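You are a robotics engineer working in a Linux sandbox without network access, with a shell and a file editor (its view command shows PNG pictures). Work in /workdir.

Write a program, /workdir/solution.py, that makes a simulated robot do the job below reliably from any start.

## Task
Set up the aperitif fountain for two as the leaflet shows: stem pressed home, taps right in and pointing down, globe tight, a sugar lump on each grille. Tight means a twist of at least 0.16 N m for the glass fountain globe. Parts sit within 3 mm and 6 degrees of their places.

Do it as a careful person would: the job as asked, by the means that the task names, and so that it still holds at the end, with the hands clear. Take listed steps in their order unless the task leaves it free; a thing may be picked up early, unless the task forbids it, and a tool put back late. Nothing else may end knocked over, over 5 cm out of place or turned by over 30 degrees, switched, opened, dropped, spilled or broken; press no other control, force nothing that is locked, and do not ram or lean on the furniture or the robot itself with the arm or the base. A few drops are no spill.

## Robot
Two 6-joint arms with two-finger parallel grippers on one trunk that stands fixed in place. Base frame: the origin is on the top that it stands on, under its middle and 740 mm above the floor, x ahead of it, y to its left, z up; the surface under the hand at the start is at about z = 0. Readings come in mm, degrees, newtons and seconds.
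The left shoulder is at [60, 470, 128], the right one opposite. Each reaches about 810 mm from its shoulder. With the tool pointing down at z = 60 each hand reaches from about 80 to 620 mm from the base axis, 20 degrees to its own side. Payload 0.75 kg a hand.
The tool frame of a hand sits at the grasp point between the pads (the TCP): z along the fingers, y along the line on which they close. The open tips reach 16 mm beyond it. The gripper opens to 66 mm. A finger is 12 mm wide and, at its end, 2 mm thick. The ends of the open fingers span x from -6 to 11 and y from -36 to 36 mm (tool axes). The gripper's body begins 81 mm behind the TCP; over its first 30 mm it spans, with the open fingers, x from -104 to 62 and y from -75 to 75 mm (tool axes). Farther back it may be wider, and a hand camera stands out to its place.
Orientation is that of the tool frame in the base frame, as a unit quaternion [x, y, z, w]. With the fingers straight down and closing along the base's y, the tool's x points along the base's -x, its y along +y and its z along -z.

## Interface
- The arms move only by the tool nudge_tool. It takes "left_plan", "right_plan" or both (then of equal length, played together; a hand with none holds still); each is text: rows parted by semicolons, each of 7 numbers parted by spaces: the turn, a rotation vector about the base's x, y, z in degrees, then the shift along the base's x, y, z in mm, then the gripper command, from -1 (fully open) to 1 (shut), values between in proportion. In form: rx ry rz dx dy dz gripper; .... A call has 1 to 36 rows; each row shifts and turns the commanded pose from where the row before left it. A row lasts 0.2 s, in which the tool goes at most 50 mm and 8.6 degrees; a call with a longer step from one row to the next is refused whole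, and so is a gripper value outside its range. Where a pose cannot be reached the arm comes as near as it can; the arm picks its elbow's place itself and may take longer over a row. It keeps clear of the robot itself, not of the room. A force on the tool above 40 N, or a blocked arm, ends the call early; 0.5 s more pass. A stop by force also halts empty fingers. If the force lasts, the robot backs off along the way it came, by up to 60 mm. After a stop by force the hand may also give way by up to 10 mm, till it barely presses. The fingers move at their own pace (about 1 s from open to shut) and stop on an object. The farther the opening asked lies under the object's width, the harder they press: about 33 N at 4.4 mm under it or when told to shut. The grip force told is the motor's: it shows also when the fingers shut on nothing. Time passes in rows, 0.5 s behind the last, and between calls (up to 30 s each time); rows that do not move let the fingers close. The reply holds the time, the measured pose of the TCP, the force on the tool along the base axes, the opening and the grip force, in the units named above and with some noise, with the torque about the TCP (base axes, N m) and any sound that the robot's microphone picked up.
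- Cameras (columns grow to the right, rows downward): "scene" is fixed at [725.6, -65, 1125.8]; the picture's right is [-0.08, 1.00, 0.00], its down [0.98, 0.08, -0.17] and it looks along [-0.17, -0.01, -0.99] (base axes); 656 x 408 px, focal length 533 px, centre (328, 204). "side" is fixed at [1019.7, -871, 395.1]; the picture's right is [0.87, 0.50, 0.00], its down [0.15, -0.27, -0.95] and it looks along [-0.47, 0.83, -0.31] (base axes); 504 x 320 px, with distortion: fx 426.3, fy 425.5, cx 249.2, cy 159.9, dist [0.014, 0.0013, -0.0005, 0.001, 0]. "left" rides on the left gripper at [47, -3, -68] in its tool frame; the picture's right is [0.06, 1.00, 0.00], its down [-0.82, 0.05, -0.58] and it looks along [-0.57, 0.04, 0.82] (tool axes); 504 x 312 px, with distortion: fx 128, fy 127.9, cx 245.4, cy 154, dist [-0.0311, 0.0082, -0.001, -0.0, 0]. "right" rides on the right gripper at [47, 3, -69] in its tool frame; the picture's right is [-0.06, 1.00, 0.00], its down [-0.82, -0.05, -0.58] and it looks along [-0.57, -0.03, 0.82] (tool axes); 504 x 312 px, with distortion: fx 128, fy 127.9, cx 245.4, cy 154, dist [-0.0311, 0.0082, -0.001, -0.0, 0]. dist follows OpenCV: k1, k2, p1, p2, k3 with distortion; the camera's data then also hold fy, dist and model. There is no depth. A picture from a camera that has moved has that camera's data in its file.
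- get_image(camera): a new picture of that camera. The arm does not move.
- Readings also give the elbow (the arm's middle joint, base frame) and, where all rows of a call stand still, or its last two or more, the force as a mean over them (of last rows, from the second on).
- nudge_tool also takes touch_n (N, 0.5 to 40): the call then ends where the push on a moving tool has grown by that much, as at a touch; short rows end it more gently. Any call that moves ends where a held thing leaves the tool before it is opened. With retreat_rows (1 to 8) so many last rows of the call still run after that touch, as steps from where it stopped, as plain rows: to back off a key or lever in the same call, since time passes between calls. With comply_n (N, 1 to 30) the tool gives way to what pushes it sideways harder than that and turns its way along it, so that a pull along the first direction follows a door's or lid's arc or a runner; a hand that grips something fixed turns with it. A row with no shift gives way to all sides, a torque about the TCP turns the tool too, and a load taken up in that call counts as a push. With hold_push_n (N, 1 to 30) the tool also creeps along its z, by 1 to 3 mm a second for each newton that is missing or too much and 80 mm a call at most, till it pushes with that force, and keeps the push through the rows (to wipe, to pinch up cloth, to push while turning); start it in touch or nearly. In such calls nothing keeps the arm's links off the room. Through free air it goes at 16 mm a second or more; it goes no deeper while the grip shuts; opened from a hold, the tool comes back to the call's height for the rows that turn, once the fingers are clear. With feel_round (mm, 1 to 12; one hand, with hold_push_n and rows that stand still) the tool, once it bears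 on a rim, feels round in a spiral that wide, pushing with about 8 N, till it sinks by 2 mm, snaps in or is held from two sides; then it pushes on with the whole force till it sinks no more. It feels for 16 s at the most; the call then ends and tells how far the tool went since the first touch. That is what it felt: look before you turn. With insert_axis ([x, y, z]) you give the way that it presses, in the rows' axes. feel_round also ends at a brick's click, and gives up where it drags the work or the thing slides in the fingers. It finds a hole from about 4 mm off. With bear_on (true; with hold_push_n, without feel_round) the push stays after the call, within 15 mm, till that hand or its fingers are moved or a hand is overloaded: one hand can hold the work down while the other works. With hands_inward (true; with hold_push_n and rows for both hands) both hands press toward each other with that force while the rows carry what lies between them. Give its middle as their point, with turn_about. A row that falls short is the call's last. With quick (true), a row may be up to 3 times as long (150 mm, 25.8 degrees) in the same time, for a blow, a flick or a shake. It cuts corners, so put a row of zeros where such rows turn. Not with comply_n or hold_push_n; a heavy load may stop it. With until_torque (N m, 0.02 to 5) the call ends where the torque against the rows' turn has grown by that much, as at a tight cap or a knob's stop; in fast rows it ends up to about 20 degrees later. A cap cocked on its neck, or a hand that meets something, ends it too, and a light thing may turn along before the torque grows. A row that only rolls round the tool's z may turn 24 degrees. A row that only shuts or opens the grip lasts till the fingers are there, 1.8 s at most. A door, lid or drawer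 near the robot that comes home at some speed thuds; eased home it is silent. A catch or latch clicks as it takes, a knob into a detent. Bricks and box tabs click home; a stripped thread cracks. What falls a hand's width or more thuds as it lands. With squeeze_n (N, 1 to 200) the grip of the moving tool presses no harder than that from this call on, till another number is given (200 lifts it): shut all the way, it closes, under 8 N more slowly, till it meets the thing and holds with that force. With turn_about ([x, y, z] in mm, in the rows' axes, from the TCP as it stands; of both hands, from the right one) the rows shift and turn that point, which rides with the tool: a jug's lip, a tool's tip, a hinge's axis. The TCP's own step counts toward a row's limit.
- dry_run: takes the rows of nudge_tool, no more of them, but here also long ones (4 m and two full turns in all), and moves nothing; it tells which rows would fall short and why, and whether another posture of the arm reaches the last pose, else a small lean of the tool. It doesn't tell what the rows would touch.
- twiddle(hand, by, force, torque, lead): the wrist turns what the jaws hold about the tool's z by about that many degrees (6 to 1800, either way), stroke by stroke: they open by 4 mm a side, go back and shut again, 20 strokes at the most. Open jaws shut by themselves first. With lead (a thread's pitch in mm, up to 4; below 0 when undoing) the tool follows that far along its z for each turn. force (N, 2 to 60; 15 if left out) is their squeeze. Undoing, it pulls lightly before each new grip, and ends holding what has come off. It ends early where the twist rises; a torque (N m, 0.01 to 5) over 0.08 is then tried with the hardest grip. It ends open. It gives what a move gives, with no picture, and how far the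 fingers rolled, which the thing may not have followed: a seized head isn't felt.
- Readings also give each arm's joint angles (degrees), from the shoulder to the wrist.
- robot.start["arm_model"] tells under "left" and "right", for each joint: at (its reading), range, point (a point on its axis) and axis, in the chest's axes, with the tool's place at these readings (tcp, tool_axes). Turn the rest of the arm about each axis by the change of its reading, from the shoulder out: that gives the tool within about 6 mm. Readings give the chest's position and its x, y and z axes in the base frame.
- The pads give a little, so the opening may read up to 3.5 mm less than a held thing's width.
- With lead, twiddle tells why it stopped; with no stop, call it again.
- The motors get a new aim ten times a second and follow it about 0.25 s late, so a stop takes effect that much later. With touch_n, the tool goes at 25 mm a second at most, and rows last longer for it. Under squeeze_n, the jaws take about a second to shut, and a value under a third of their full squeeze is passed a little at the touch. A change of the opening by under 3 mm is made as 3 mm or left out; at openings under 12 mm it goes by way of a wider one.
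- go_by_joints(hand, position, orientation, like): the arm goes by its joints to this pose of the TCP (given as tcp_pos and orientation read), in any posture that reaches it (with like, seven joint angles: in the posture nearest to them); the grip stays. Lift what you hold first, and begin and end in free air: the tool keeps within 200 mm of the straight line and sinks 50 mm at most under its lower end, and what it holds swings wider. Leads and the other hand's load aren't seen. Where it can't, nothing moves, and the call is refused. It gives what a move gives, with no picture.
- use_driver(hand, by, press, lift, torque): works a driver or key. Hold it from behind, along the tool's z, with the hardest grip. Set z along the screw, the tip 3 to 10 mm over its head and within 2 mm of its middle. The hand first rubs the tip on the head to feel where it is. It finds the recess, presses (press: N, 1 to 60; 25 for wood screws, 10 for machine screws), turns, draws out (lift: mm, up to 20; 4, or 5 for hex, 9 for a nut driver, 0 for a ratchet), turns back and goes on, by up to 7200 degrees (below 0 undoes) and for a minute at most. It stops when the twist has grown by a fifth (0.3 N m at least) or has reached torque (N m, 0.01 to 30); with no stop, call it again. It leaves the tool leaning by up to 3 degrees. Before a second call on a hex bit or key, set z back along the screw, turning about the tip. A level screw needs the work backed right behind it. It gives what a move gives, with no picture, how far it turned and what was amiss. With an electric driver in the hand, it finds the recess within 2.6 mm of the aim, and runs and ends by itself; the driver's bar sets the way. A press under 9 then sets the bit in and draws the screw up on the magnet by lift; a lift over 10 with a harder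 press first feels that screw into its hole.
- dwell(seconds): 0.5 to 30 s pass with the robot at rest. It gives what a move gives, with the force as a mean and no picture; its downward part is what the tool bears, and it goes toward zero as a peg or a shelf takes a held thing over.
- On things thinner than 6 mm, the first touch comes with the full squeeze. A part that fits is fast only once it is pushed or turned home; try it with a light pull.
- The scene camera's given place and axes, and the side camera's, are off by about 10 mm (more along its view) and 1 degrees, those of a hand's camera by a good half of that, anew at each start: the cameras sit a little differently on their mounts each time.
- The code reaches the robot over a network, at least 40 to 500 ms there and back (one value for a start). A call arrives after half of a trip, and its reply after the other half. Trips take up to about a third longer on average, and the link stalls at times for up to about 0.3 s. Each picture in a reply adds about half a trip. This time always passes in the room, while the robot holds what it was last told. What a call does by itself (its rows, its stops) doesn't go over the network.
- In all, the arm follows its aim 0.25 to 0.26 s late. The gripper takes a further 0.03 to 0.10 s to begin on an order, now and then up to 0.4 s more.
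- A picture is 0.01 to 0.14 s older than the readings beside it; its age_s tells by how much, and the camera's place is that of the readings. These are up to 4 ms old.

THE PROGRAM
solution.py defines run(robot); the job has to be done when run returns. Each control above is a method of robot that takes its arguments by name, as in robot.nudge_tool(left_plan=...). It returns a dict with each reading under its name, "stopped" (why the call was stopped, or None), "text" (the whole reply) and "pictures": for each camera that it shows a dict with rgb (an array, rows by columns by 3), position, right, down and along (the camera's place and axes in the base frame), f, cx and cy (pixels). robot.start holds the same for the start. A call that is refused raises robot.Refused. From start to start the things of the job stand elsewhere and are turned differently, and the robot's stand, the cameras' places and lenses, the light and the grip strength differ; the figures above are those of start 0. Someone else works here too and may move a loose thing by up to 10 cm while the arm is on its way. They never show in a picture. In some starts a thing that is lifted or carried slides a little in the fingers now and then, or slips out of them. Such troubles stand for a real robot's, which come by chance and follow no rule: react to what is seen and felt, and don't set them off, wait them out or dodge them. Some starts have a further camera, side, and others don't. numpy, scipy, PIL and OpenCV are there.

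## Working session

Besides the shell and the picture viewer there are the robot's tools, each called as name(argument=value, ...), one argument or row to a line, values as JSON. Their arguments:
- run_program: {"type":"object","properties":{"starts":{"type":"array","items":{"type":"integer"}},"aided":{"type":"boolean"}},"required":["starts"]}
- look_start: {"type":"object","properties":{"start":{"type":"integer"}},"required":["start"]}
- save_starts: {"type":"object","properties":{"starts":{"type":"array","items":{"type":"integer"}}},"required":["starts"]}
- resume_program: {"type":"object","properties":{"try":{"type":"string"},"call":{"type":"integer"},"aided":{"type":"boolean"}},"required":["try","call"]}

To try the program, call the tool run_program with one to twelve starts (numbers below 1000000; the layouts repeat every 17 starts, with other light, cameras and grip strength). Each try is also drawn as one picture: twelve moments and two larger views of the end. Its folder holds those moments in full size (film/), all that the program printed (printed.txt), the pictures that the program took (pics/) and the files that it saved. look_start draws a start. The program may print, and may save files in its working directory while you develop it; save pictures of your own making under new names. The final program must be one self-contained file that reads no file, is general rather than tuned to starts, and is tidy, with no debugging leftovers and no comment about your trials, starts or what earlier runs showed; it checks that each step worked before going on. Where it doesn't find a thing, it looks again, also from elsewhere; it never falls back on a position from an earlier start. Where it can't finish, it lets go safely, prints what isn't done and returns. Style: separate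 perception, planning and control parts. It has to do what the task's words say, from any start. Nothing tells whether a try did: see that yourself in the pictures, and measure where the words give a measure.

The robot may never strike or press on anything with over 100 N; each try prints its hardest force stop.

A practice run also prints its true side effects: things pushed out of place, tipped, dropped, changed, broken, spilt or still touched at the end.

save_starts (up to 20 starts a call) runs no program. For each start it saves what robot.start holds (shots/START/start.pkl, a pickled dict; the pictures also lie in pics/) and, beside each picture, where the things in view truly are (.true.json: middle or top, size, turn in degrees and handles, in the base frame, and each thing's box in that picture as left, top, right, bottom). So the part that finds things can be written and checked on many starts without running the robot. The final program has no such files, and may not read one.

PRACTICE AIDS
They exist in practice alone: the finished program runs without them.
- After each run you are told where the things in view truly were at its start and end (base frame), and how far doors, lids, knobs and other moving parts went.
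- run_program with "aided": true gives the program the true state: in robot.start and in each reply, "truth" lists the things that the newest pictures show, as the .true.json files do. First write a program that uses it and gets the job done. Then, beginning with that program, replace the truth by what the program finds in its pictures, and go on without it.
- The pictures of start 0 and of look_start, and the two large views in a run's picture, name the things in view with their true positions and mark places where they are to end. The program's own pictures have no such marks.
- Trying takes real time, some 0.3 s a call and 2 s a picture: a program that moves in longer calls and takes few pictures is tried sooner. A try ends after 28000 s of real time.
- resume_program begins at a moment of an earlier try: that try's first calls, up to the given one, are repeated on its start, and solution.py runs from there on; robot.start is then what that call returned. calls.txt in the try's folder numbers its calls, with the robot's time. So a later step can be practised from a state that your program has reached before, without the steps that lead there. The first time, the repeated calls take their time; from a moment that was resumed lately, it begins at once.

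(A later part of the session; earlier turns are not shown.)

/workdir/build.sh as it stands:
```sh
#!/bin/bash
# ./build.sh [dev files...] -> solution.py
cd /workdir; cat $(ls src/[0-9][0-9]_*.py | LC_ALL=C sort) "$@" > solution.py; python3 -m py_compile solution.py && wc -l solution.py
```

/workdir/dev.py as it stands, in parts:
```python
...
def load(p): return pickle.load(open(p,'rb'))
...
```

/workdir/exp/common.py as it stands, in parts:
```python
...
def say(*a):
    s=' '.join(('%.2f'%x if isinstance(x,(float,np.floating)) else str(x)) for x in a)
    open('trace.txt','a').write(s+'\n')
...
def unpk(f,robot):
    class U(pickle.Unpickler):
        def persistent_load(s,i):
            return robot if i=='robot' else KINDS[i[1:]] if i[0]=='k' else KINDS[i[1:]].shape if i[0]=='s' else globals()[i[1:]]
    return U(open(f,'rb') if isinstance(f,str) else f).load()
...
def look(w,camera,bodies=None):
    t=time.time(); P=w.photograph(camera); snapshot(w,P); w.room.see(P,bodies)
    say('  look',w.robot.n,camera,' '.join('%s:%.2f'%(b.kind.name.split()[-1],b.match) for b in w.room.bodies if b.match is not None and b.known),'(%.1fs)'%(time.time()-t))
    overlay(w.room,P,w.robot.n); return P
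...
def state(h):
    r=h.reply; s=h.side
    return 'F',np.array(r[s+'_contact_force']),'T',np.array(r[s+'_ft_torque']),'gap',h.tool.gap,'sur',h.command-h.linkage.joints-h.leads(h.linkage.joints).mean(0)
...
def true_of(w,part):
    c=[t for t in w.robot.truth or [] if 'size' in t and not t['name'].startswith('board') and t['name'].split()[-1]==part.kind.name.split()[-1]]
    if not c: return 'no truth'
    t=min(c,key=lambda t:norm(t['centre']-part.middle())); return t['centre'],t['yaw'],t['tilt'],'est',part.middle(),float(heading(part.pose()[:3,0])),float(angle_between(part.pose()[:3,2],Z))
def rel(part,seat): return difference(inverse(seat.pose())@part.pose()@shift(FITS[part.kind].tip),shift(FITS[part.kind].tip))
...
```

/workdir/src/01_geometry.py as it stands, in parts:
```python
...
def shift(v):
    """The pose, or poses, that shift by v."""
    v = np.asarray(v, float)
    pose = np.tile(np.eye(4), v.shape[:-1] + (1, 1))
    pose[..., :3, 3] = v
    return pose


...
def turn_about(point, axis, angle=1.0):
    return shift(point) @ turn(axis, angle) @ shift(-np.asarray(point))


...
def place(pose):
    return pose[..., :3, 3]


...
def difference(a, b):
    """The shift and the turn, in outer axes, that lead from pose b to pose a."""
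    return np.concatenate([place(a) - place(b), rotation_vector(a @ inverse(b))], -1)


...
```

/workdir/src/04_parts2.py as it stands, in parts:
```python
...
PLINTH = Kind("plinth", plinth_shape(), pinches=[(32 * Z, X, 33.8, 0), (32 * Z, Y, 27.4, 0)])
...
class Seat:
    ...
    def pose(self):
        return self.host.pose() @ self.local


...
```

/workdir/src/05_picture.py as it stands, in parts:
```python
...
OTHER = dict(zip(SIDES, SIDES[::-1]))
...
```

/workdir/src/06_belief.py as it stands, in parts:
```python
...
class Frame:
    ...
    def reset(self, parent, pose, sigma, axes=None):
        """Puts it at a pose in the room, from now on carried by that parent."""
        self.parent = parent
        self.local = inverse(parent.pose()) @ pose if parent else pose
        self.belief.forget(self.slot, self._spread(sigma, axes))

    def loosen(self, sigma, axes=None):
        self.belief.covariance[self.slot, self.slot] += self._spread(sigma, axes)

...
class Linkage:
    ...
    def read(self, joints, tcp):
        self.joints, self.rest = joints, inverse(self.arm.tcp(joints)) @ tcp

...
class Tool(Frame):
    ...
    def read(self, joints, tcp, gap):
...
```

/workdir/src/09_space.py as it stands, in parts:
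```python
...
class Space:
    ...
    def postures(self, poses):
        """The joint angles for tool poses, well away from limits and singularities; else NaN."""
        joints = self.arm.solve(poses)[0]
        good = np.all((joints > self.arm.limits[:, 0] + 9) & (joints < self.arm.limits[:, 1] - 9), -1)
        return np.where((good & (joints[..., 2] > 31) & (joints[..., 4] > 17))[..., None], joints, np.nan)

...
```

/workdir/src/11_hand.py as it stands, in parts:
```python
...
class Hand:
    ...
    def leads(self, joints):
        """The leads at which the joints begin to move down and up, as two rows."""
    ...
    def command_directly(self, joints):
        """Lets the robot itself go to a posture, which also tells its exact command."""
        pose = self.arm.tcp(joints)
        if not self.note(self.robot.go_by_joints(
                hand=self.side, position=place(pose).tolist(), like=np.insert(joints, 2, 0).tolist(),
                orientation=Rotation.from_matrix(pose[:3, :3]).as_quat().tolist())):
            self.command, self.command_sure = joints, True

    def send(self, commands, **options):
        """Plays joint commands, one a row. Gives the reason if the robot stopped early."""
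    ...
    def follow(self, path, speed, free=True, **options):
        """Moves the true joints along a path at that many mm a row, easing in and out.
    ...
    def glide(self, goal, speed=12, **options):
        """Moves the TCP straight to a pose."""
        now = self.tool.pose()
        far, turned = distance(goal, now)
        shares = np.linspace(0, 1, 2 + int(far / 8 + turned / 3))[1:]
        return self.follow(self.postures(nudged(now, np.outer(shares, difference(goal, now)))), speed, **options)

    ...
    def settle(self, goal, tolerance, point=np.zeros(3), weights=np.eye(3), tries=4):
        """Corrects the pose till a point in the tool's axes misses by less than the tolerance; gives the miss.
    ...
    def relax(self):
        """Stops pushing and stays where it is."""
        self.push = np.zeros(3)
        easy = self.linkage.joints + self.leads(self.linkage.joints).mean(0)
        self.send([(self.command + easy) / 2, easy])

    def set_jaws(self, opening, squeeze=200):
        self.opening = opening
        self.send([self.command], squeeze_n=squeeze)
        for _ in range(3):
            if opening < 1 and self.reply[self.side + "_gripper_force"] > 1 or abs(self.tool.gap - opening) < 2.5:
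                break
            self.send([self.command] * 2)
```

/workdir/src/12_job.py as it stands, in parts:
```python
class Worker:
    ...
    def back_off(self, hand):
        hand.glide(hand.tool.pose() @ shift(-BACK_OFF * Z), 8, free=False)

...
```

```bash
cd /workdir && grep -v "glide\|look\|travel\|settle\|jaws" runs/018_start9/trace.txt | cut -c1-200; cat runs/018_start9/printed.txt; ls runs/018_start9
```

```text
start [ 1.93 -0.62  5.65  0.41 -0.75  0.33] F [0.3 0.  8.2] T [ 0.05 -0.2   0.07] gap 55.50 sur [0.1  1.49 0.33 0.24 0.79 0.55]
stroked [ -0.33  -0.63   4.74  -0.17  -0.16 -42.33] F [-4.3 -8.4 -1.1] T [-0.01  0.06  0.14] gap 55.50 sur [-0.02  1.46 -0.97  0.28  0.02 -0.22] 
seen [  0.17   0.28   5.77  -0.09  -0.18 -42.3 ] [479.0, -17.0, 233.0] -123.00 0 est [479.77 -15.67 234.01] -51.57 0.20
let go [  0.08   0.56   5.82  -0.02  -0.16 -42.43] [479.0, -17.0, 233.0] -123.00 0 est [479.71 -15.45 234.07] -51.69 0.14
backed [  0.11   0.5    5.77   0.18  -0.21 -42.35] [479.0, -17.0, 233.0] -123.00 0 est [479.54 -15.6  234.03] -51.59 0.25
sweep left 48 90.00 [-1.76  2.43 98.  ] -1.00
sweep right 90 50.00 [ 0.21 -0.99 99.46] -0.77
== checkpoint 285 stroke
  piece [ 0.9 -0.   2.  -0.4 -0.  60.3] F [7.2 5.6 2.3] T [-0.03  0.03  0.14] gap 55.20 sur [ 0.09 -1.3   1.13  0.05 -0.98  0.31] 8.60 
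  piece [ 0.5 -2.   2.2 -0.   0.1 29.7] F [-0.2 -1.4  0.7] T [ 0.28 -0.08  0.13] gap 55.20 sur [ 0.11  1.28 -0.17 -0.18 -0.31  0.01] 8.20 
  piece [ 0.3 -1.4  1.4  0.1  0.2 -0. ] F [-1.  -4.3  0.1] T [ 0.13 -0.03  0.14] gap 55.20 sur [ 0.22  1.24 -0.18 -0.55  0.03  0.42] 9.20 
stroke 0 [  0.03   0.55   5.54  -0.04  -0.06 -42.19] [479.0, -15.0, 233.0] 146.00 0 est [479.55 -15.26 233.81] -51.45 0.08 [480.0, -16.0, 19.0] -11.00 0 est [479.24 -16.03  19.1 ] -10.54 0.06
  piece [ 0.9 -0.1  3.1 -0.4 -0.3 60.6] F [7.9 8.3 4.1] T [-0.06 -0.04  0.11] gap 54.90 sur [ 0.12 -1.44  1.22 -0.25 -0.92  0.65] 9.70 
  piece [ 1.1  0.   2.7 -0.2 -0.3 30.3] F [-0.4  0.3  0. ] T [-0.01 -0.08  0.11] gap 54.90 sur [ 0.13  1.02  0.31 -0.45 -0.08  0.76] 9.20 
  piece [ 0.8 -1.2  2.4  0.1 -0.3 -0.3] F [ 0.5 -4.2  0. ] T [ 0.18 -0.02  0.12] gap 54.90 sur [ 0.19  1.05  0.18 -0.09 -0.1   0.14] 9.10 
stroke 1 [  0.06   0.55   5.01  -0.09  -0.05 -42.1 ] [481.0, -15.0, 232.0] 56.00 0 est [479.53 -15.22 233.29] -51.33 0.12 [480.0, -16.0, 19.0] -11.00 0 est [479.17 -16.02  19.1 ] -10.51 0.07
  piece [ 1.  -0.2  2.2 -0.2 -0.8 60.5] F [8.3 8.4 4.4] T [-0.06 -0.02  0.11] gap 54.90 sur [ 0.03 -1.3   0.66 -0.19 -0.05  0.79] 5.70 
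  piece [ 1.5 -0.   2.3  0.  -0.4 30.4] F [ 0.5 -0.4 -0.7] T [ 0.11 -0.17  0.09] gap 54.90 sur [ 0.13  1.03  0.2  -0.33  0.12  0.67] 4.40 
  piece [ 1.6 -0.5  1.6 -0.1 -0.6  0.2] F [ 0.3 -3.7 -0.3] T [ 0.08 -0.11  0.12] gap 54.90 sur [0.13 1.1  0.01 0.16 0.34 0.46] 4.70 
stroke 2 [  0.04   0.59   4.62  -0.08  -0.08 -42.09] [481.0, -17.0, 232.0] -35.00 0 est [479.58 -15.15 232.91] -51.35 0.12 [480.0, -16.0, 19.0] -11.00 0 est [479.26 -15.98  19.1 ] -10.54 0.07
  piece [ 0.9  0.3  2.2 -0.2  0.1 60.2] F [6.1 5.2 3.5] T [-0.02  0.06  0.06] gap 54.60 sur [ 0.08 -1.7   1.81  0.3  -1.26 -0.05] 9.00 
  piece [ 1.4  0.5  2.2 -0.1 -0.1 29.7] F [-4.3 -5.3 -0.3] T [0.13 0.02 0.05] gap 54.60 sur [ 0.04  0.92  0.51  0.02 -0.5   0.08] 8.90 
  piece [ 1.8  0.1  1.7 -0.   0.2 -0.2] F [-3.5 -5.1  1.6] T [-0.1   0.07  0.1 ] gap 54.60 sur [ 0.28  0.27  1.97 -0.49 -1.12  1.08] 9.00 
stroke 3 [  0.08   0.63   4.21  -0.05  -0.1  -42.08] [479.0, -17.0, 232.0] -127.00 0 est [479.62 -15.14 232.51] -51.32 0.12 [480.0, -16.0, 19.0] -11.00 0 est [479.3  -15.99  19.09] -10.53 0.07
  piece [ 0.6 -0.6  1.9 -0.2  0.1 60.2] F [7.7 6.8 4.1] T [0.03 0.01 0.11] gap 54.30 sur [ 0.09 -1.32  1.09  0.33 -0.85 -0.  ] 9.40 
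  piece [ 1.2  0.   1.7 -0.2  0.2 30.4] F [-4.5 -5.7  0.4] T [ 0.09 -0.12  0.12] gap 54.30 sur [ 0.17  0.86  0.39 -0.57 -0.45  0.95] 9.00 
  piece [ 1.2 -0.5  1.2 -0.1  0.4  0.2] F [-4.8 -7.8 -0.6] T [-0.01 -0.08  0.13] gap 54.30 sur [ 0.23  0.5   1.13 -0.55 -0.71  1.11] 9.00 
stroke 4 [  0.1    0.64   3.78  -0.04  -0.1  -42.06] [479.0, -15.0, 231.0] 149.00 0 est [479.59 -15.09 232.1 ] -51.26 0.11 [480.0, -16.0, 19.0] -11.00 0 est [479.26 -15.94  19.09] -10.50 0.07
  piece [ 0.7 -1.1  1.6 -0.1 -0.4 60.2] F [8.2 7.1 3.1] T [-0.08 -0.05  0.09] gap 55.50 sur [ 0.11 -1.07  0.18 -0.28  0.03  0.6 ] 6.90 
  piece [ 1.2 -0.2  1.4 -0.4 -0.2 30.4] F [-1.4 -2.1  0.8] T [ 0.06 -0.21  0.06] gap 55.50 sur [ 0.14  0.94  0.04 -0.39 -0.02  0.83] 6.40 
  piece [ 1.2 -0.8  0.7 -0.2  0.2  0.4] F [-1.6 -5.1 -0.2] T [ 0.11 -0.03  0.1 ] gap 55.50 sur [ 0.3   1.    0.08 -0.62  0.1   0.92] 7.00 
stroke 5 [  0.1    0.74   3.4   -0.06  -0.14 -42.32] [480.0, -15.0, 231.0] 70.00 0 est [479.58 -14.99 231.72] -51.51 0.15 [480.0, -16.0, 19.0] -11.00 0 est [479.26 -15.96  19.09] -10.50 0.07
  piece [ 0.8 -0.9  1.4 -0.3  0.1 60.1] F [8.  8.2 4.1] T [0.1  0.04 0.07] gap 55.20 sur [ 0.11 -1.33  0.89  0.29 -0.69 -0.15] 9.10 
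  piece [ 0.9 -0.6  1.2 -0.1 -0.1 29.9] F [-3.  -3.4  0.4] T [ 0.21 -0.11  0.07] gap 54.90 sur [ 0.09  1.13 -0.22  0.19 -0.07 -0.17] 8.50 
  piece [ 1.  -0.9  0.8 -0.2  0.4  0.2] F [-6.2 -7.5 -0.2] T [ 0.08 -0.1   0.14] gap 54.90 sur [ 0.28  1.03  0.23 -0.62 -0.33  0.78] 8.50 
stroke 6 [  0.11   0.7    2.97  -0.17  -0.14 -42.3 ] [481.0, -16.0, 230.0] -14.00 0 est [479.54 -15.   231.29] -51.50 0.21 [480.0, -16.0, 19.0] -11.00 0 est [479.18 -15.99  19.08] -10.51 0.07
  piece [ 0.8 -1.2  2.5 -0.2 -0.1 60.3] F [6.4 5.9 4.2] T [-0.01  0.11  0.11] gap 54.30 sur [ 0.16 -1.36  0.97  0.02 -0.74  0.24] 6.00 
  piece [ 0.  -0.8  1.9 -0.2 -0.2 29.9] F [-4.7 -7.1  1. ] T [0.1  0.05 0.08] gap 54.00 sur [ 0.01  1.14  0.03  0.23 -0.33 -0.01] 5.20 
  piece [-0.3 -0.7  1.5 -0.2  0.1  0.3] F [-4.1 -8.2  0. ] T [ 0.07 -0.09  0.12] gap 54.00 sur [ 0.15  1.2  -0.01 -0.45 -0.18  0.74] 5.50 
stroke 7 [  0.1    0.67   2.48  -0.16  -0.12 -42.23] [480.0, -18.0, 230.0] -98.00 0 est [479.54 -15.01 230.82] -51.45 0.19 [480.0, -16.0, 19.0] -11.00 0 est [479.2  -15.97  19.08] -10.55 0.07
  piece [ 0.  -2.1  3.1 -0.2 -0.2 60.4] F [4.2 4.3 4.5] T [-0.07  0.16  0.07] gap 54.60 sur [ 0.25 -0.98  0.41 -0.16 -0.52  0.52] 9.10 
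  piece [-0.3 -1.1  2.7 -0.1 -0.  30.2] F [-4.8 -5.2  4.3] T [ 0.11 -0.07  0.09] gap 54.30 sur [ 0.14  1.56 -0.24 -0.27 -0.16  0.42] 8.90 
  piece [-0.5 -0.3  2.  -0.  -0.   0.7] F [-4.7 -5.7  4.9] T [-0.05  0.    0.09] gap 54.30 sur [ 0.17  1.9  -0.96 -0.51  0.51  0.7 ] 8.70 
stroke 8 [  0.12   0.72   2.27  -0.21  -0.15 -42.21] [479.0, -17.0, 230.0] -147.00 0 est [479.6  -14.97 230.61] -51.50 0.25 [480.0, -16.0, 19.0] -11.00 0 est [479.23 -16.02  19.07] -10.62 0.08
  piece [ 0.4 -1.2  2.2  0.1 -0.5 60.2] F [5.  6.6 5.7] T [-0.04  0.14  0.09] gap 55.80 sur [ 0.19 -0.99  0.16 -0.5   0.07  0.59] 9.30 
  piece [ 0.4 -0.8  2.1 -0.  -0.3 30.7] F [-2.7 -4.8  3.7] T [ 0.14 -0.11  0.13] gap 55.80 sur [ 0.24  1.59 -0.4  -0.63  0.4   1.06] 9.00 
  piece [-0.2 -0.9  1.6 -0.1 -0.7  0.5] F [-3.1 -5.3  2.6] T [-0.04 -0.04  0.08] gap 55.80 sur [ 0.06  2.28 -1.9   0.34  1.22 -0.08] 9.40 
stroke 9 [  0.13   0.75   1.95  -0.2   -0.17 -42.22] [479.0, -15.0, 229.0] 145.00 0 est [479.57 -14.93 230.29] -51.48 0.26 [480.0, -16.0, 19.0] -11.00 0 est [479.2  -15.99  19.07] -10.60 0.08
  piece [ 0.3 -1.3  1.9 -0.1 -0.2 60.9] F [5.9 5.6 3.8] T [-0.05 -0.05  0.06] gap 55.20 sur [ 0.27 -1.45  0.75 -0.64 -0.77  1.29] 5.80 
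  piece [-0.1 -1.   1.4 -0.1 -0.4 30.3] F [-1.4 -1.2  2.4] T [ 0.13 -0.15  0.09] gap 55.20 sur [ 0.1   1.45 -0.62 -0.1   0.56  0.49] 5.50 
  piece [-0.5 -0.9  1.2 -0.2 -0.6  0.4] F [-2.  -3.   2.1] T [-0.03 -0.16  0.13] gap 55.20 sur [ 0.08  2.02 -1.75  0.28  1.14 -0.04] 5.90 
stroke 10 [  0.12   0.77   1.71  -0.13  -0.19 -42.32] [480.0, -15.0, 229.0] 78.00 0 est [479.54 -15.   230.06] -51.55 0.22 [480.0, -16.0, 19.0] -11.00 0 est [479.23 -16.03  19.07] -10.57 0.08
  piece [ 0.3 -1.6  2.1  0.1 -0.2 60.3] F [7.7 7.  5.6] T [ 0.   -0.04  0.12] gap 54.00 sur [ 0.14 -1.01  0.28 -0.45 -0.23  0.6 ] 8.00 
  piece [-0.1 -1.2  1.8  0.  -0.2 30.2] F [-4.7 -4.   3.5] T [ 0.13 -0.11  0.1 ] gap 54.00 sur [ 0.1   1.46 -0.26 -0.26  0.16  0.52] 7.50 
  piece [-0.3 -0.8  1.1  0.  -0.4  0.3] F [-3.2 -4.1  2.2] T [ 0.11 -0.04  0.11] gap 54.00 sur [ 0.02  1.76 -1.07  0.21  0.7   0.02] 8.30 
stroke 11 [  0.15   0.73   1.42  -0.11  -0.24 -42.31] [481.0, -16.0, 229.0] 19.00 0 est [479.55 -15.08 229.78] -51.64 0.25 [480.0, -16.0, 19.0] -11.00 0 est [479.26 -16.08  19.06] -10.67 0.08
  piece [ 0.8 -1.3  2.7 -0.3 -0.7 60.7] F [6.  5.7 3. ] T [ 0.01 -0.2   0.07] gap 54.00 sur [ 0.13 -1.09  0.35 -0.29 -0.16  1.1 ] 8.60 
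  piece [ 0.9 -0.4  2.  -0.3 -0.8 30.5] F [-2.  -2.5  1.7] T [-0.05 -0.1   0.07] gap 54.00 sur [ 0.08  1.37 -0.53  0.23  0.58  0.64] 9.10 
  piece [ 0.6 -0.6  1.8 -0.4 -0.7  0.5] F [-1.9 -5.5  1.2] T [-0.09 -0.16  0.31] gap 54.00 sur [ 0.07  1.75 -1.26  0.37  0.9   0.48] 8.20 
stroke 12 [  0.15   0.8    1.05  -0.07  -0.22 -42.21] [480.0, -18.0, 228.0] -70.00 0 est [479.46 -15.11 229.41] -51.55 0.22 [480.0, -16.0, 19.0] -11.00 0 est [479.16 -16.13  19.06] -10.69 0.08
  piece [ 1.8 -2.8  3.  -0.3 -0.8 59.9] F [8.5 7.1 5.7] T [-0.03 -0.01  0.12] gap 54.60 sur [ 0.19 -0.73 -0.03  0.2   0.43  0.46] 6.30 
  piece [ 3.6 -1.5  2.3 -0.1 -0.7 30. ] F [ 1.4 -1.7  1.5] T [ 0.12 -0.16  0.07] gap 54.60 sur [ 0.33  1.2  -0.06  0.17  0.4   0.48] 6.40 
  piece [ 1.7 -1.   1.5  0.5 -0.6  0.1] F [-1.8 -5.   1. ] T [ 0.2  -0.03  0.25] gap 54.90 sur [ 0.23  1.71 -1.    0.23  0.86 -0.2 ] 6.10 
stroke 13 [  0.17   0.81   0.99  -0.05  -0.2  -42.21] [480.0, -18.0, 228.0] -81.00 0 est [479.47 -15.11 229.36] -51.58 0.20 [480.0, -16.0, 19.0] -11.00 0 est [479.16 -16.11  19.05] -10.73 0.08
calls.txt
ck
film
film.png
log.pkl
ov
pics
printed.txt
solution.py
st
trace.txt
```

```bash
cd /workdir && tail -4 runs/018_start9/calls.txt; grep -n "stroke 11" -A3 runs/018_start9/trace.txt | cut -c1-200; python3 - <<'EOF'
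import pickle
L=pickle.load(open('runs/018_start9/log.pkl','rb'))
for e in L[::-1]:
    if e[1]=='get_image':
        t=e[3]['truth']; print(type(t), list(t)[:10] if isinstance(t,dict) else '')
        for x in (t if isinstance(t,list) else t['things']):
            if 'globe' in x['name'] or 'tap' in x['name']: print(x)
        break
print(L[-1][3]['text'])
EOF
```

```text
455 969.8 s get_image
456 972.0 s nudge_tool
457 973.6 s nudge_tool
458 975.7 s nudge_tool
125:stroke 11 [  0.15   0.73   1.42  -0.11  -0.24 -42.31] [481.0, -16.0, 229.0] 19.00 0 est [479.55 -15.08 229.78] -51.64 0.25 [480.0, -16.0, 19.0] -11.00 0 est [479.26 -16.08  19.06] -10.67 0.08
126-    settle 435 r 1.8 [ 0.2  0.5 -1.7  0.3  0.1 -0.5]
127-    jaws 436 (0, 8) gap 54.90 grip 5.80
128-  piece [ 0.8 -1.3  2.7 -0.3 -0.7 60.7] F [6.  5.7 3. ] T [ 0.01 -0.2   0.07] gap 54.00 sur [ 0.13 -1.09  0.35 -0.29 -0.16  1.1 ] 8.60 
<class 'list'> 
{'name': 'brass fountain tap', 'centre': [438.0, -10.0, 159.0], 'size': [76.0, 20.0, 33.0], 'yaw': 172.0, 'tilt': 2, 'foot_top_z': [141.0, 176.0]}
{'name': 'black tap key', 'centre': [596.0, -462.0, 15.0], 'size': [28.0, 16.0, 30.0], 'yaw': -41.0, 'tilt': 0, 'foot_top_z': [0.0, 30.0]}
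{'name': 'brass fountain tap', 'centre': [530.0, 245.0, 18.0], 'size': [76.0, 20.0, 33.0], 'yaw': -90.0, 'tilt': 15, 'foot_top_z': [-8.0, 43.0]}
{'name': 'black tap key', 'centre': [410.0, -7.0, 176.0], 'size': [28.0, 16.0, 30.0], 'yaw': -9.0, 'tilt': 2, 'foot_top_z': [160.0, 191.0]}
{'name': 'glass fountain globe', 'centre': [480.0, -18.0, 228.0], 'size': [97.0, 98.0, 104.0], 'yaw': -81.0, 'tilt': 0, 'foot_top_z': [176.0, 280.0]}
{'name': 'board with fountain globe', 'centre': [506.0, -291.0, 15.0], 'size': [290.0, 270.0, 30.0], 'yaw': 90.0, 'tilt': 0, 'foot_top_z': [0.0, 30.0]}
t: 975.7
left_tcp_pos: [498.6, 74.8, 211.0]
left_orientation: [0.552, -0.495, 0.481, 0.467]
left_contact_force: [-0.8, 0.7, 0.0]
left_ft_torque: [0.02, -0.04, 0.0]
left_finger_gap: 35.7
left_gripper_force: 0.0
left_joint angles: [24.9, 29.1, 0.0, 86.6, 97.7, 61.6, 66.1]
left_elbow: [240.2, 386.9, 361.1]
right_tcp_pos: [482.0, -45.7, 299.0]
right_orientation: [-0.632, 0.648, 0.311, 0.289]
right_contact_force: [7.5, 4.1, 2.6]
right_ft_torque: [0.04, -0.07, -0.1]
right_finger_gap: 66.0
right_gripper_force: 0.0
right_joint angles: [32.5, 33.8, 0.0, 40.2, 42.2, 78.2, -54.4]
right_elbow: [242.0, -353.9, 343.9]
right joints allow a turn about the tool's z of: [230.0, -120.0]
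chest position: [0.1, 0.2, 128.0]
chest axes: [[1.0, 0.0, 0.0], [0.0, 1.0, 0.0], [0.0, 0.0, 1.0]]
```

```bash
cd /workdir && cat > exp/s2.py <<'EOF'
def main(robot):
    _,w,globe,seat,tr,g,sweep=unpk('/workdir/runs/018_start9/ck/0285_stroke.pkl',robot); room=w.room; room.read(robot.start); robot.n=458
    hand=w.hands[tr.side]; other=OTHER[tr.side]; hand.push=np.zeros(3)
    plinth=[b for b in room.bodies if b.kind is PLINTH][0]
    hand.command_directly(hand.linkage.joints+hand.leads(hand.linkage.joints).mean(0))
    globe.reset(seat.host,shift(Z*1)@seat.pose(),[.5,.5,2,.2,.2,.2]); w.look(hand.side); w.look(other); say('now',rel(globe,seat),*true_of(w,globe))
    at=seat.pose(); axis=seat.pose()
    for torque in (0.12,0.2,0.25,0.3,0.4,0.5,0.7):
        start=turn_about(place(axis),axis[:3,2],-20)@at@g
        hand.glide(start); hand.settle(start,1.5); hand.set_jaws(0,200); hand.send([hand.command]*2)
        say('shut',*state(hand),hand.reply[hand.side+'_gripper_force'])
        arc=turn_about(place(axis),axis[:3,2],-45*np.linspace(0,1,16))@hand.tool.pose()
        r=hand.follow(hand.postures(arc[1:]),6,free=False,until_torque=torque)
        say('torque',torque,r,difference(hand.tool.pose(),arc[0]).round(1),*state(hand),hand.heard)
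        hand.relax(); hand.set_jaws(66); w.look(other); say('   seen',rel(globe,seat),*true_of(w,globe),*true_of(w,plinth))
        if 'crack' in hand.heard: break
    w.back_off(hand)
EOF
./build.sh exp/common.py exp/s2.py
```

```text
1919 solution.py
```

resume_program(
  try="018_start9",
  call=458,
  aided=true,
)

```text
start 9: the program ran to its end; ended at 1152 s after 76 calls; force stops 0; side effects: none; picture: runs/019_start9/film.png
truly, at the start (base frame, mm): marble fountain plinth middle [479.0, -17.0, 19.0], turned -10.0 degrees; aperitif glass middle [496.0, -152.0, 49.0], turned 179.0 degrees; sugar grille middle [613.0, -261.0, 16.0], turned 171.0 degrees; sugar lump middle [629.0, -384.0, 14.0], turned 114.0 degrees; brass fountain tap middle [458.0, -356.0, 18.0], turned 50.0 degrees; black tap key middle [596.0, -462.0, 15.0], turned -41.0 degrees; aperitif glass middle [669.0, 196.0, 46.0], turned -110.0 degrees; sugar grille middle [610.0, 338.0, 16.0], turned -100.0 degrees; sugar lump middle [630.0, 415.0, 14.0], turned -138.0 degrees; brass fountain tap middle [530.0, 245.0, 18.0], turned -90.0 degrees; black tap key middle [491.0, 402.0, 23.0], turned -39.0 degrees; fountain stem middle [413.0, 217.0, 20.0], turned 124.0 degrees; glass fountain globe middle [343.0, -304.0, 52.0], turned 147.0 degrees; board with fountain globe middle [506.0, -291.0, 15.0], turned 90.0 degrees; aperitif fountain leaflet middle [175.0, 90.0, 133.0], turned 88.0 degrees
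truly, at the end (base frame, mm): marble fountain plinth middle [460.0, -44.0, 19.0], turned -34.0 degrees; aperitif glass middle [490.0, -165.0, 49.0], turned -176.0 degrees; sugar grille middle [612.0, -262.0, 16.0], turned 171.0 degrees; sugar lump middle [629.0, -385.0, 14.0], turned 114.0 degrees; brass fountain tap middle [424.0, -22.0, 159.0], turned 149.0 degrees; black tap key middle [596.0, -462.0, 15.0], turned -41.0 degrees; aperitif glass middle [669.0, 196.0, 46.0], turned -110.0 degrees; sugar grille middle [610.0, 338.0, 16.0], turned -100.0 degrees; sugar lump middle [630.0, 415.0, 14.0], turned -138.0 degrees; brass fountain tap middle [530.0, 245.0, 18.0], turned -90.0 degrees; black tap key middle [400.0, -7.0, 176.0], turned -26.0 degrees; fountain stem middle [460.0, -44.0, 104.0], turned -33.0 degrees; glass fountain globe middle [460.0, -46.0, 228.0], turned -104.0 degrees; aperitif fountain leaflet middle [175.0, 90.0, 133.0], turned 88.0 degrees; board with fountain stem middle [533.0, 321.0, 15.0], turned 82.0 degrees; board with fountain globe middle [506.0, -292.0, 15.0], turned 90.0 degrees
```

```bash
cd /workdir && grep -v "glide\|look\|travel\|settle\|jaws" runs/019_start9/trace.txt | cut -c1-260; cat runs/019_start9/printed.txt
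```

```text
now [-0.02  0.35  0.79 -0.01 -0.    0.  ] [480.0, -18.0, 228.0] -81.00 0 est [479.57 -15.65 229.07] -9.27 0.03
shut F [-0.2 -0.2 -0.9] T [ 0.26 -0.23  0.07] gap 55.20 sur [-0.03 -0.03  0.33  0.19 -0.24  0.33] 32.80
  # 466 ['stopped in row 4 (right hand): the torque grew by the amount asked; the commanded pose is now the measured one']
torque 0.12 stopped in row 4 (right hand): the torque grew by the amount asked; the commanded pose is now the measured one [-0.5 -0.3 -0.1  0.  -0.1 -0.6] F [-3.3 -1.4 -0.4] T [ 0.28 -0.14 -0.03] gap 55.20 sur [-0.06  1.69  0.6  -0.22 -0.09 -0.08] 
   seen [ 0.01  0.28  0.79 -0.05 -0.05 -0.  ] [480.0, -18.0, 228.0] -81.00 0 est [479.54 -15.68 229.08] -9.27 0.09 [479.0, -17.0, 19.0] -11.00 0 est [479.35 -16.2   19.11] -10.50 0.07
shut F [4.8 0.9 2.3] T [0.06 0.42 0.39] gap 54.90 sur [ 0.11  0.13  0.55 -0.32 -0.46  0.07] 33.10
torque 0.20 None [  0.1  -2.1   2.1  -1.8  -2.2 -44. ] F [-2.3 -9.4 -8.1] T [0.15 0.01 0.93] gap 51.00 sur [-0.03  1.33 -0.38  0.78 -0.52  2.35] 
   seen [ 0.01  0.28  0.79 -0.05 -0.05 -0.  ] [461.0, -40.0, 228.0] -99.00 0 est [479.54 -15.67 229.08] -9.27 0.09 [461.0, -38.0, 19.0] -30.00 0 est [479.35 -16.2   19.11] -10.50 0.07
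shut F [-1.9  4.3  1. ] T [-0.13 -0.11 -0.3 ] gap 47.40 sur [-0.88  0.13  0.19 -0.94 -0.28  0.08] 33.10
  # 492 ['stopped in row 15 (right hand): the held thing left the tool; the commanded pose is now the measured one']
torque 0.25 stopped in row 15 (right hand): the held thing left the tool; the commanded pose is now the measured one [ 15.8  -2.6   8.3   0.1  -2.  -29.4] F [1.1 1.9 1.6] T [-0.05  0.09 -0.01] gap 0.00 sur [-0.02  1.19 -0.32  0.18  0.5  -0.12] 
   seen [ 0.01  0.28  0.79 -0.05 -0.06 -0.  ] [460.0, -44.0, 228.0] -101.00 0 est [479.54 -15.67 229.08] -9.27 0.09 [460.0, -43.0, 19.0] -32.00 0 est [479.35 -16.2   19.11] -10.50 0.07
shut F [-5.4  0.  -0.6] T [ 0.25  0.02 -0.1 ] gap 46.20 sur [-0.66  0.15  0.23 -0.78 -0.37 -0.38] 33.00
  # 503 ['stopped in row 12 (right hand): the held thing left the tool; the commanded pose is now the measured one']
torque 0.30 stopped in row 12 (right hand): the held thing left the tool; the commanded pose is now the measured one [ 16.   -4.2   9.3   0.7  -2.3 -28. ] F [3.3 3.9 2. ] T [-0.1   0.08 -0.01] gap 0.00 sur [-0.15  1.04 -0.36  0.53  0.59 -0.14] 
   seen [ 0.01  0.28  0.79 -0.05 -0.05 -0.  ] [459.0, -46.0, 228.0] -103.00 0 est [479.54 -15.67 229.08] -9.27 0.09 [460.0, -45.0, 19.0] -34.00 0 est [479.35 -16.2   19.11] -10.50 0.07
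shut F [-3.4  3.7  0.2] T [ 0.02 -0.15 -0.08] gap 45.00 sur [-0.75  0.16  0.02 -0.88 -0.37  0.36] 32.30
  # 514 ['stopped in row 15 (right hand): the held thing left the tool; the commanded pose is now the measured one']
torque 0.40 stopped in row 15 (right hand): the held thing left the tool; the commanded pose is now the measured one [-0.8  0.6 12.5  1.1 -0.9 -7.9] F [-2.4 -0.7  1.1] T [ 0.03 -0.08 -0.1 ] gap 0.00 sur [-0.26  0.89 -0.26  0.54  0.66 -0.09] 
   seen [ 0.01  0.28  0.79 -0.05 -0.05 -0.  ] [459.0, -46.0, 228.0] -103.00 0 est [479.54 -15.67 229.08] -9.27 0.09 [460.0, -45.0, 19.0] -34.00 0 est [479.35 -16.2   19.11] -10.50 0.07
shut F [-7.3  0.3  0.2] T [ 0.03 -0.22 -0.26] gap 45.30 sur [-0.96  0.21  0.2  -0.   -0.29  0.4 ] 32.30
  # 522 ['stopped in row 15 (right hand): the held thing left the tool; the commanded pose is now the measured one']
torque 0.50 stopped in row 15 (right hand): the held thing left the tool; the commanded pose is now the measured one [-1.4  1.7 11.2  0.6 -1.4 -8.5] F [-1.5 -2.6 -1.4] T [ 0.1  -0.03 -0.02] gap 0.00 sur [-0.2   0.82 -0.15  0.46  0.66 -0.08] 
   seen [ 0.01  0.28  0.79 -0.05 -0.05 -0.  ] [460.0, -45.0, 228.0] -104.00 0 est [479.54 -15.67 229.08] -9.27 0.09 [460.0, -44.0, 19.0] -34.00 0 est [479.35 -16.2   19.11] -10.50 0.07
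shut F [-2.3  4.4  3.4] T [-0.12 -0.03 -0.18] gap 45.90 sur [-0.99  0.41 -0.09 -0.36  0.16 -0.3 ] 32.90
  # 530 ['stopped in row 36 (right hand): the held thing left the tool; the commanded pose is now the measured one']
torque 0.70 stopped in row 36 (right hand): the held thing left the tool; the commanded pose is now the measured one [  3.1   3.3  11.6   0.8  -2.1 -21.1] F [-0.2 -1.1 -0.6] T [ 0.05 -0.07  0.  ] gap 0.00 sur [-0.16  0.7  -0.16  0.58  0.61 -0.05] 
   seen [ 0.01  0.28  0.79 -0.05 -0.05 -0.  ] [460.0, -46.0, 228.0] -104.00 0 est [479.54 -15.67 229.08] -9.27 0.09 [460.0, -44.0, 19.0] -34.00 0 est [479.35 -16.2   19.11] -10.50 0.07
```

```bash
cd /workdir && cat > exp/s2.py <<'EOF'
def main(robot):
    _,w,globe,seat,tr,g,sweep=unpk('/workdir/runs/018_start9/ck/0285_stroke.pkl',robot); room=w.room; room.read(robot.start); robot.n=458
    hand=w.hands[tr.side]; other=OTHER[tr.side]; hand.push=np.zeros(3)
    plinth=[b for b in room.bodies if b.kind is PLINTH][0]
    hand.command_directly(hand.linkage.joints+hand.leads(hand.linkage.joints).mean(0))
    globe.reset(seat.host,shift(Z*1)@seat.pose(),[.5,.5,2,.2,.2,.2]); w.look(hand.side); w.look(other); say('now',rel(globe,seat),*true_of(w,globe))
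    for squeeze in (0,6,9,12,0,15,19,24):
        at=seat.pose(); axis=seat.pose()
        start=at@g
        hand.glide(start,25); hand.settle(start,1.5)
        if squeeze: hand.set_jaws(0,squeeze); hand.send([hand.command]*2)
        say('shut',squeeze,*state(hand),hand.reply[hand.side+'_gripper_force'])
        arc=turn_about(place(axis),axis[:3,2],-90*np.linspace(0,1,31))@start
        Ts=[]
        for piece in np.array_split(hand.postures(arc[1:]),6):
            hand.follow(piece,18,free=False); Ts.append([hand.reply[hand.side+'_ft_torque'][2],hand.reply[hand.side+'_gripper_force'],hand.tool.gap,hand.reply[hand.side+'_contact_force'][2]])
        say(np.array(Ts).T)
        hand.relax(); hand.set_jaws(66); plinth.loosen([3,3,0,0,0,3]); w.look(other); w.look(hand.side); say('   seen',rel(globe,seat),*true_of(w,globe),*true_of(w,plinth))
        hand.follow(hand.postures(arc[::-1]),30)
    w.back_off(hand)
EOF
./build.sh exp/common.py exp/s2.py
```

```text
1922 solution.py
```

resume_program(
  try="018_start9",
  call=458,
  aided=true,
)

```text
start 9: the program ran to its end; ended at 1128 s after 67 calls; force stops 0; side effects: none; picture: runs/020_start9/film.png
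truly, at the start (base frame, mm): marble fountain plinth middle [479.0, -17.0, 19.0], turned -10.0 degrees; aperitif glass middle [496.0, -152.0, 49.0], turned 179.0 degrees; sugar grille middle [613.0, -261.0, 16.0], turned 171.0 degrees; sugar lump middle [629.0, -384.0, 14.0], turned 114.0 degrees; brass fountain tap middle [458.0, -356.0, 18.0], turned 50.0 degrees; black tap key middle [596.0, -462.0, 15.0], turned -41.0 degrees; aperitif glass middle [669.0, 196.0, 46.0], turned -110.0 degrees; sugar grille middle [610.0, 338.0, 16.0], turned -100.0 degrees; sugar lump middle [630.0, 415.0, 14.0], turned -138.0 degrees; brass fountain tap middle [530.0, 245.0, 18.0], turned -90.0 degrees; black tap key middle [491.0, 402.0, 23.0], turned -39.0 degrees; fountain stem middle [413.0, 217.0, 20.0], turned 124.0 degrees; glass fountain globe middle [343.0, -304.0, 52.0], turned 147.0 degrees; board with fountain globe middle [506.0, -291.0, 15.0], turned 90.0 degrees; aperitif fountain leaflet middle [175.0, 90.0, 133.0], turned 88.0 degrees
truly, at the end (base frame, mm): marble fountain plinth middle [475.0, -53.0, 19.0], turned -34.0 degrees; aperitif glass middle [492.0, -166.0, 49.0], turned -178.0 degrees; sugar grille middle [610.0, -269.0, 16.0], turned 172.0 degrees; sugar lump middle [627.0, -393.0, 14.0], turned 114.0 degrees; brass fountain tap middle [439.0, -31.0, 159.0], turned 149.0 degrees; black tap key middle [596.0, -462.0, 15.0], turned -41.0 degrees; aperitif glass middle [669.0, 196.0, 46.0], turned -110.0 degrees; sugar grille middle [610.0, 338.0, 16.0], turned -100.0 degrees; sugar lump middle [630.0, 415.0, 14.0], turned -138.0 degrees; brass fountain tap middle [530.0, 245.0, 18.0], turned -90.0 degrees; black tap key middle [414.0, -16.0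, 176.0], turned -31.0 degrees; fountain stem middle [475.0, -53.0, 104.0], turned -32.0 degrees; glass fountain globe middle [475.0, -55.0, 228.0], turned -104.0 degrees; aperitif fountain leaflet middle [175.0, 90.0, 133.0], turned 88.0 degrees; board with fountain stem middle [533.0, 321.0, 15.0], turned 82.0 degrees; board with fountain globe middle [503.0, -301.0, 15.0], turned 90.0 degrees
Traceback (most recent call last):
  File "solution.py", line 1900, in run
    try: main(spy)
         ~~~~^^^^^
  File "solution.py", line 1917, in main
    for piece in np.array_split(hand.postures(arc[1:]),6):
                                ~~~~~~~~~~~~~^^^^^^^^^
  File "solution.py", line 1532, in postures
    raise Trouble(f"the {self.side} hand cannot reach that far")
<run_path>.Trouble: the right hand cannot reach that far
```

```bash
cd /workdir && grep -v "glide\|look\|travel\|settle\|jaws" runs/020_start9/trace.txt | cut -c1-260; cat runs/020_start9/printed.txt
```

```text
now [-0.12  0.27  0.74  0.    0.05 -0.  ] [480.0, -18.0, 228.0] -81.00 0 est [479.51 -15.73 229.03] -9.26 0.06
shut 0 F [-1.5 -0.4 -0.8] T [0.   0.03 0.03] gap 66.00 sur [ 0.01  0.09  0.61  0.07 -0.48 -0.29] 0.20
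[[ 0.09  0.02  0.    0.06  0.05  0.1 ]
 [ 0.2   0.1   0.    0.1   0.    0.  ]
 [66.   66.   66.   66.   66.   66.  ]
 [ 3.    2.6   0.   -1.9  -2.8  -1.9 ]]
   seen [-0.03  0.29  0.72  0.07 -0.01  0.  ] [480.0, -18.0, 228.0] -81.00 0 est [479.44 -15.98 229.02] -9.31 0.05 [480.0, -16.0, 19.0] -11.00 0 est [479.27 -16.39  19.11] -10.55 0.06
shut 6 F [6.4 5.3 3.6] T [0.01 0.26 0.21] gap 55.50 sur [ 0.06  0.04  0.13 -0.21 -0.02  0.2 ] 7.80
[[ 0.33  0.15  0.2   0.32  0.43  0.33]
 [ 6.8   5.5   6.5   6.9   6.9   5.2 ]
 [54.9  54.6  53.7  54.   53.7  51.6 ]
 [ 3.9  -0.3   0.7  -0.4  -0.2  -0.4 ]]
   seen [ 0.02  0.06  0.74  0.05 -0.05  0.  ] [479.0, -34.0, 228.0] -90.00 0 est [479.2  -31.28 229.07] -17.91 0.06 [479.0, -32.0, 19.0] -21.00 0 est [479.03 -31.4   19.11] -19.14 0.07
shut 9 F [5.1 4.6 3.4] T [0.   0.15 0.21] gap 55.80 sur [ 0.14  0.07 -0.45 -0.55  0.35  0.38] 6.30
[[ 0.34  0.26  0.1   0.38  0.23  0.43]
 [ 8.3   6.8   6.    8.9   5.6   6.9 ]
 [54.6  54.3  52.5  53.4  52.5  51.3 ]
 [ 2.8   2.8   3.   -1.   -0.5   0.8 ]]
   seen [ 0.05  0.02  0.75  0.05 -0.06  0.  ] [476.0, -47.0, 228.0] -99.00 0 est [475.94 -44.94 229.1 ] -26.85 0.08 [476.0, -45.0, 19.0] -29.00 0 est [475.82 -44.99  19.11] -28.08 0.09
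shut 12 F [3.  0.1 0.4] T [0.01 0.18 0.15] gap 55.20 sur [ 0.12 -0.25  0.31  0.05 -0.25 -0.26] 10.20
[[ 0.5   0.27  0.29  0.43  0.42  0.38]
 [12.6   9.8   9.6  11.6  12.2  10.9 ]
 [54.6  53.7  51.3  51.6  51.9  51.3 ]
 [ 3.7   2.1   0.7  -1.7  -1.8  -3.2 ]]
   seen [ 0.06  0.1   0.75  0.07 -0.07  0.  ] [475.0, -55.0, 228.0] -104.00 0 est [474.6  -53.56 229.1 ] -32.34 0.10 [475.0, -53.0, 19.0] -34.00 0 est [474.44 -53.63  19.11] -33.57 0.09
shut 0 F [ 0.1  0.3 -0.7] T [ 0.04 -0.08 -0.07] gap 66.00 sur [ 0.12 -0.35 -0.1  -0.31  0.02  0.35] 0.00
Traceback (most recent call last):
  File "solution.py", line 1900, in run
    try: main(spy)
         ~~~~^^^^^
  File "solution.py", line 1917, in main
    for piece in np.array_split(hand.postures(arc[1:]),6):
                                ~~~~~~~~~~~~~^^^^^^^^^
  File "solution.py", line 1532, in postures
    raise Trouble(f"the {self.side} hand cannot reach that far")
<run_path>.Trouble: the right hand cannot reach that far

Traceback (most recent call last):
  File "solution.py", line 1900, in run
    try: main(spy)
         ~~~~^^^^^
  File "solution.py", line 1917, in main
    for piece in np.array_split(hand.postures(arc[1:]),6):
                                ~~~~~~~~~~~~~^^^^^^^^^
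  File "solution.py", line 1532, in postures
    raise Trouble(f"the {self.side} hand cannot reach that far")
<run_path>.Trouble: the right hand cannot reach that far
```

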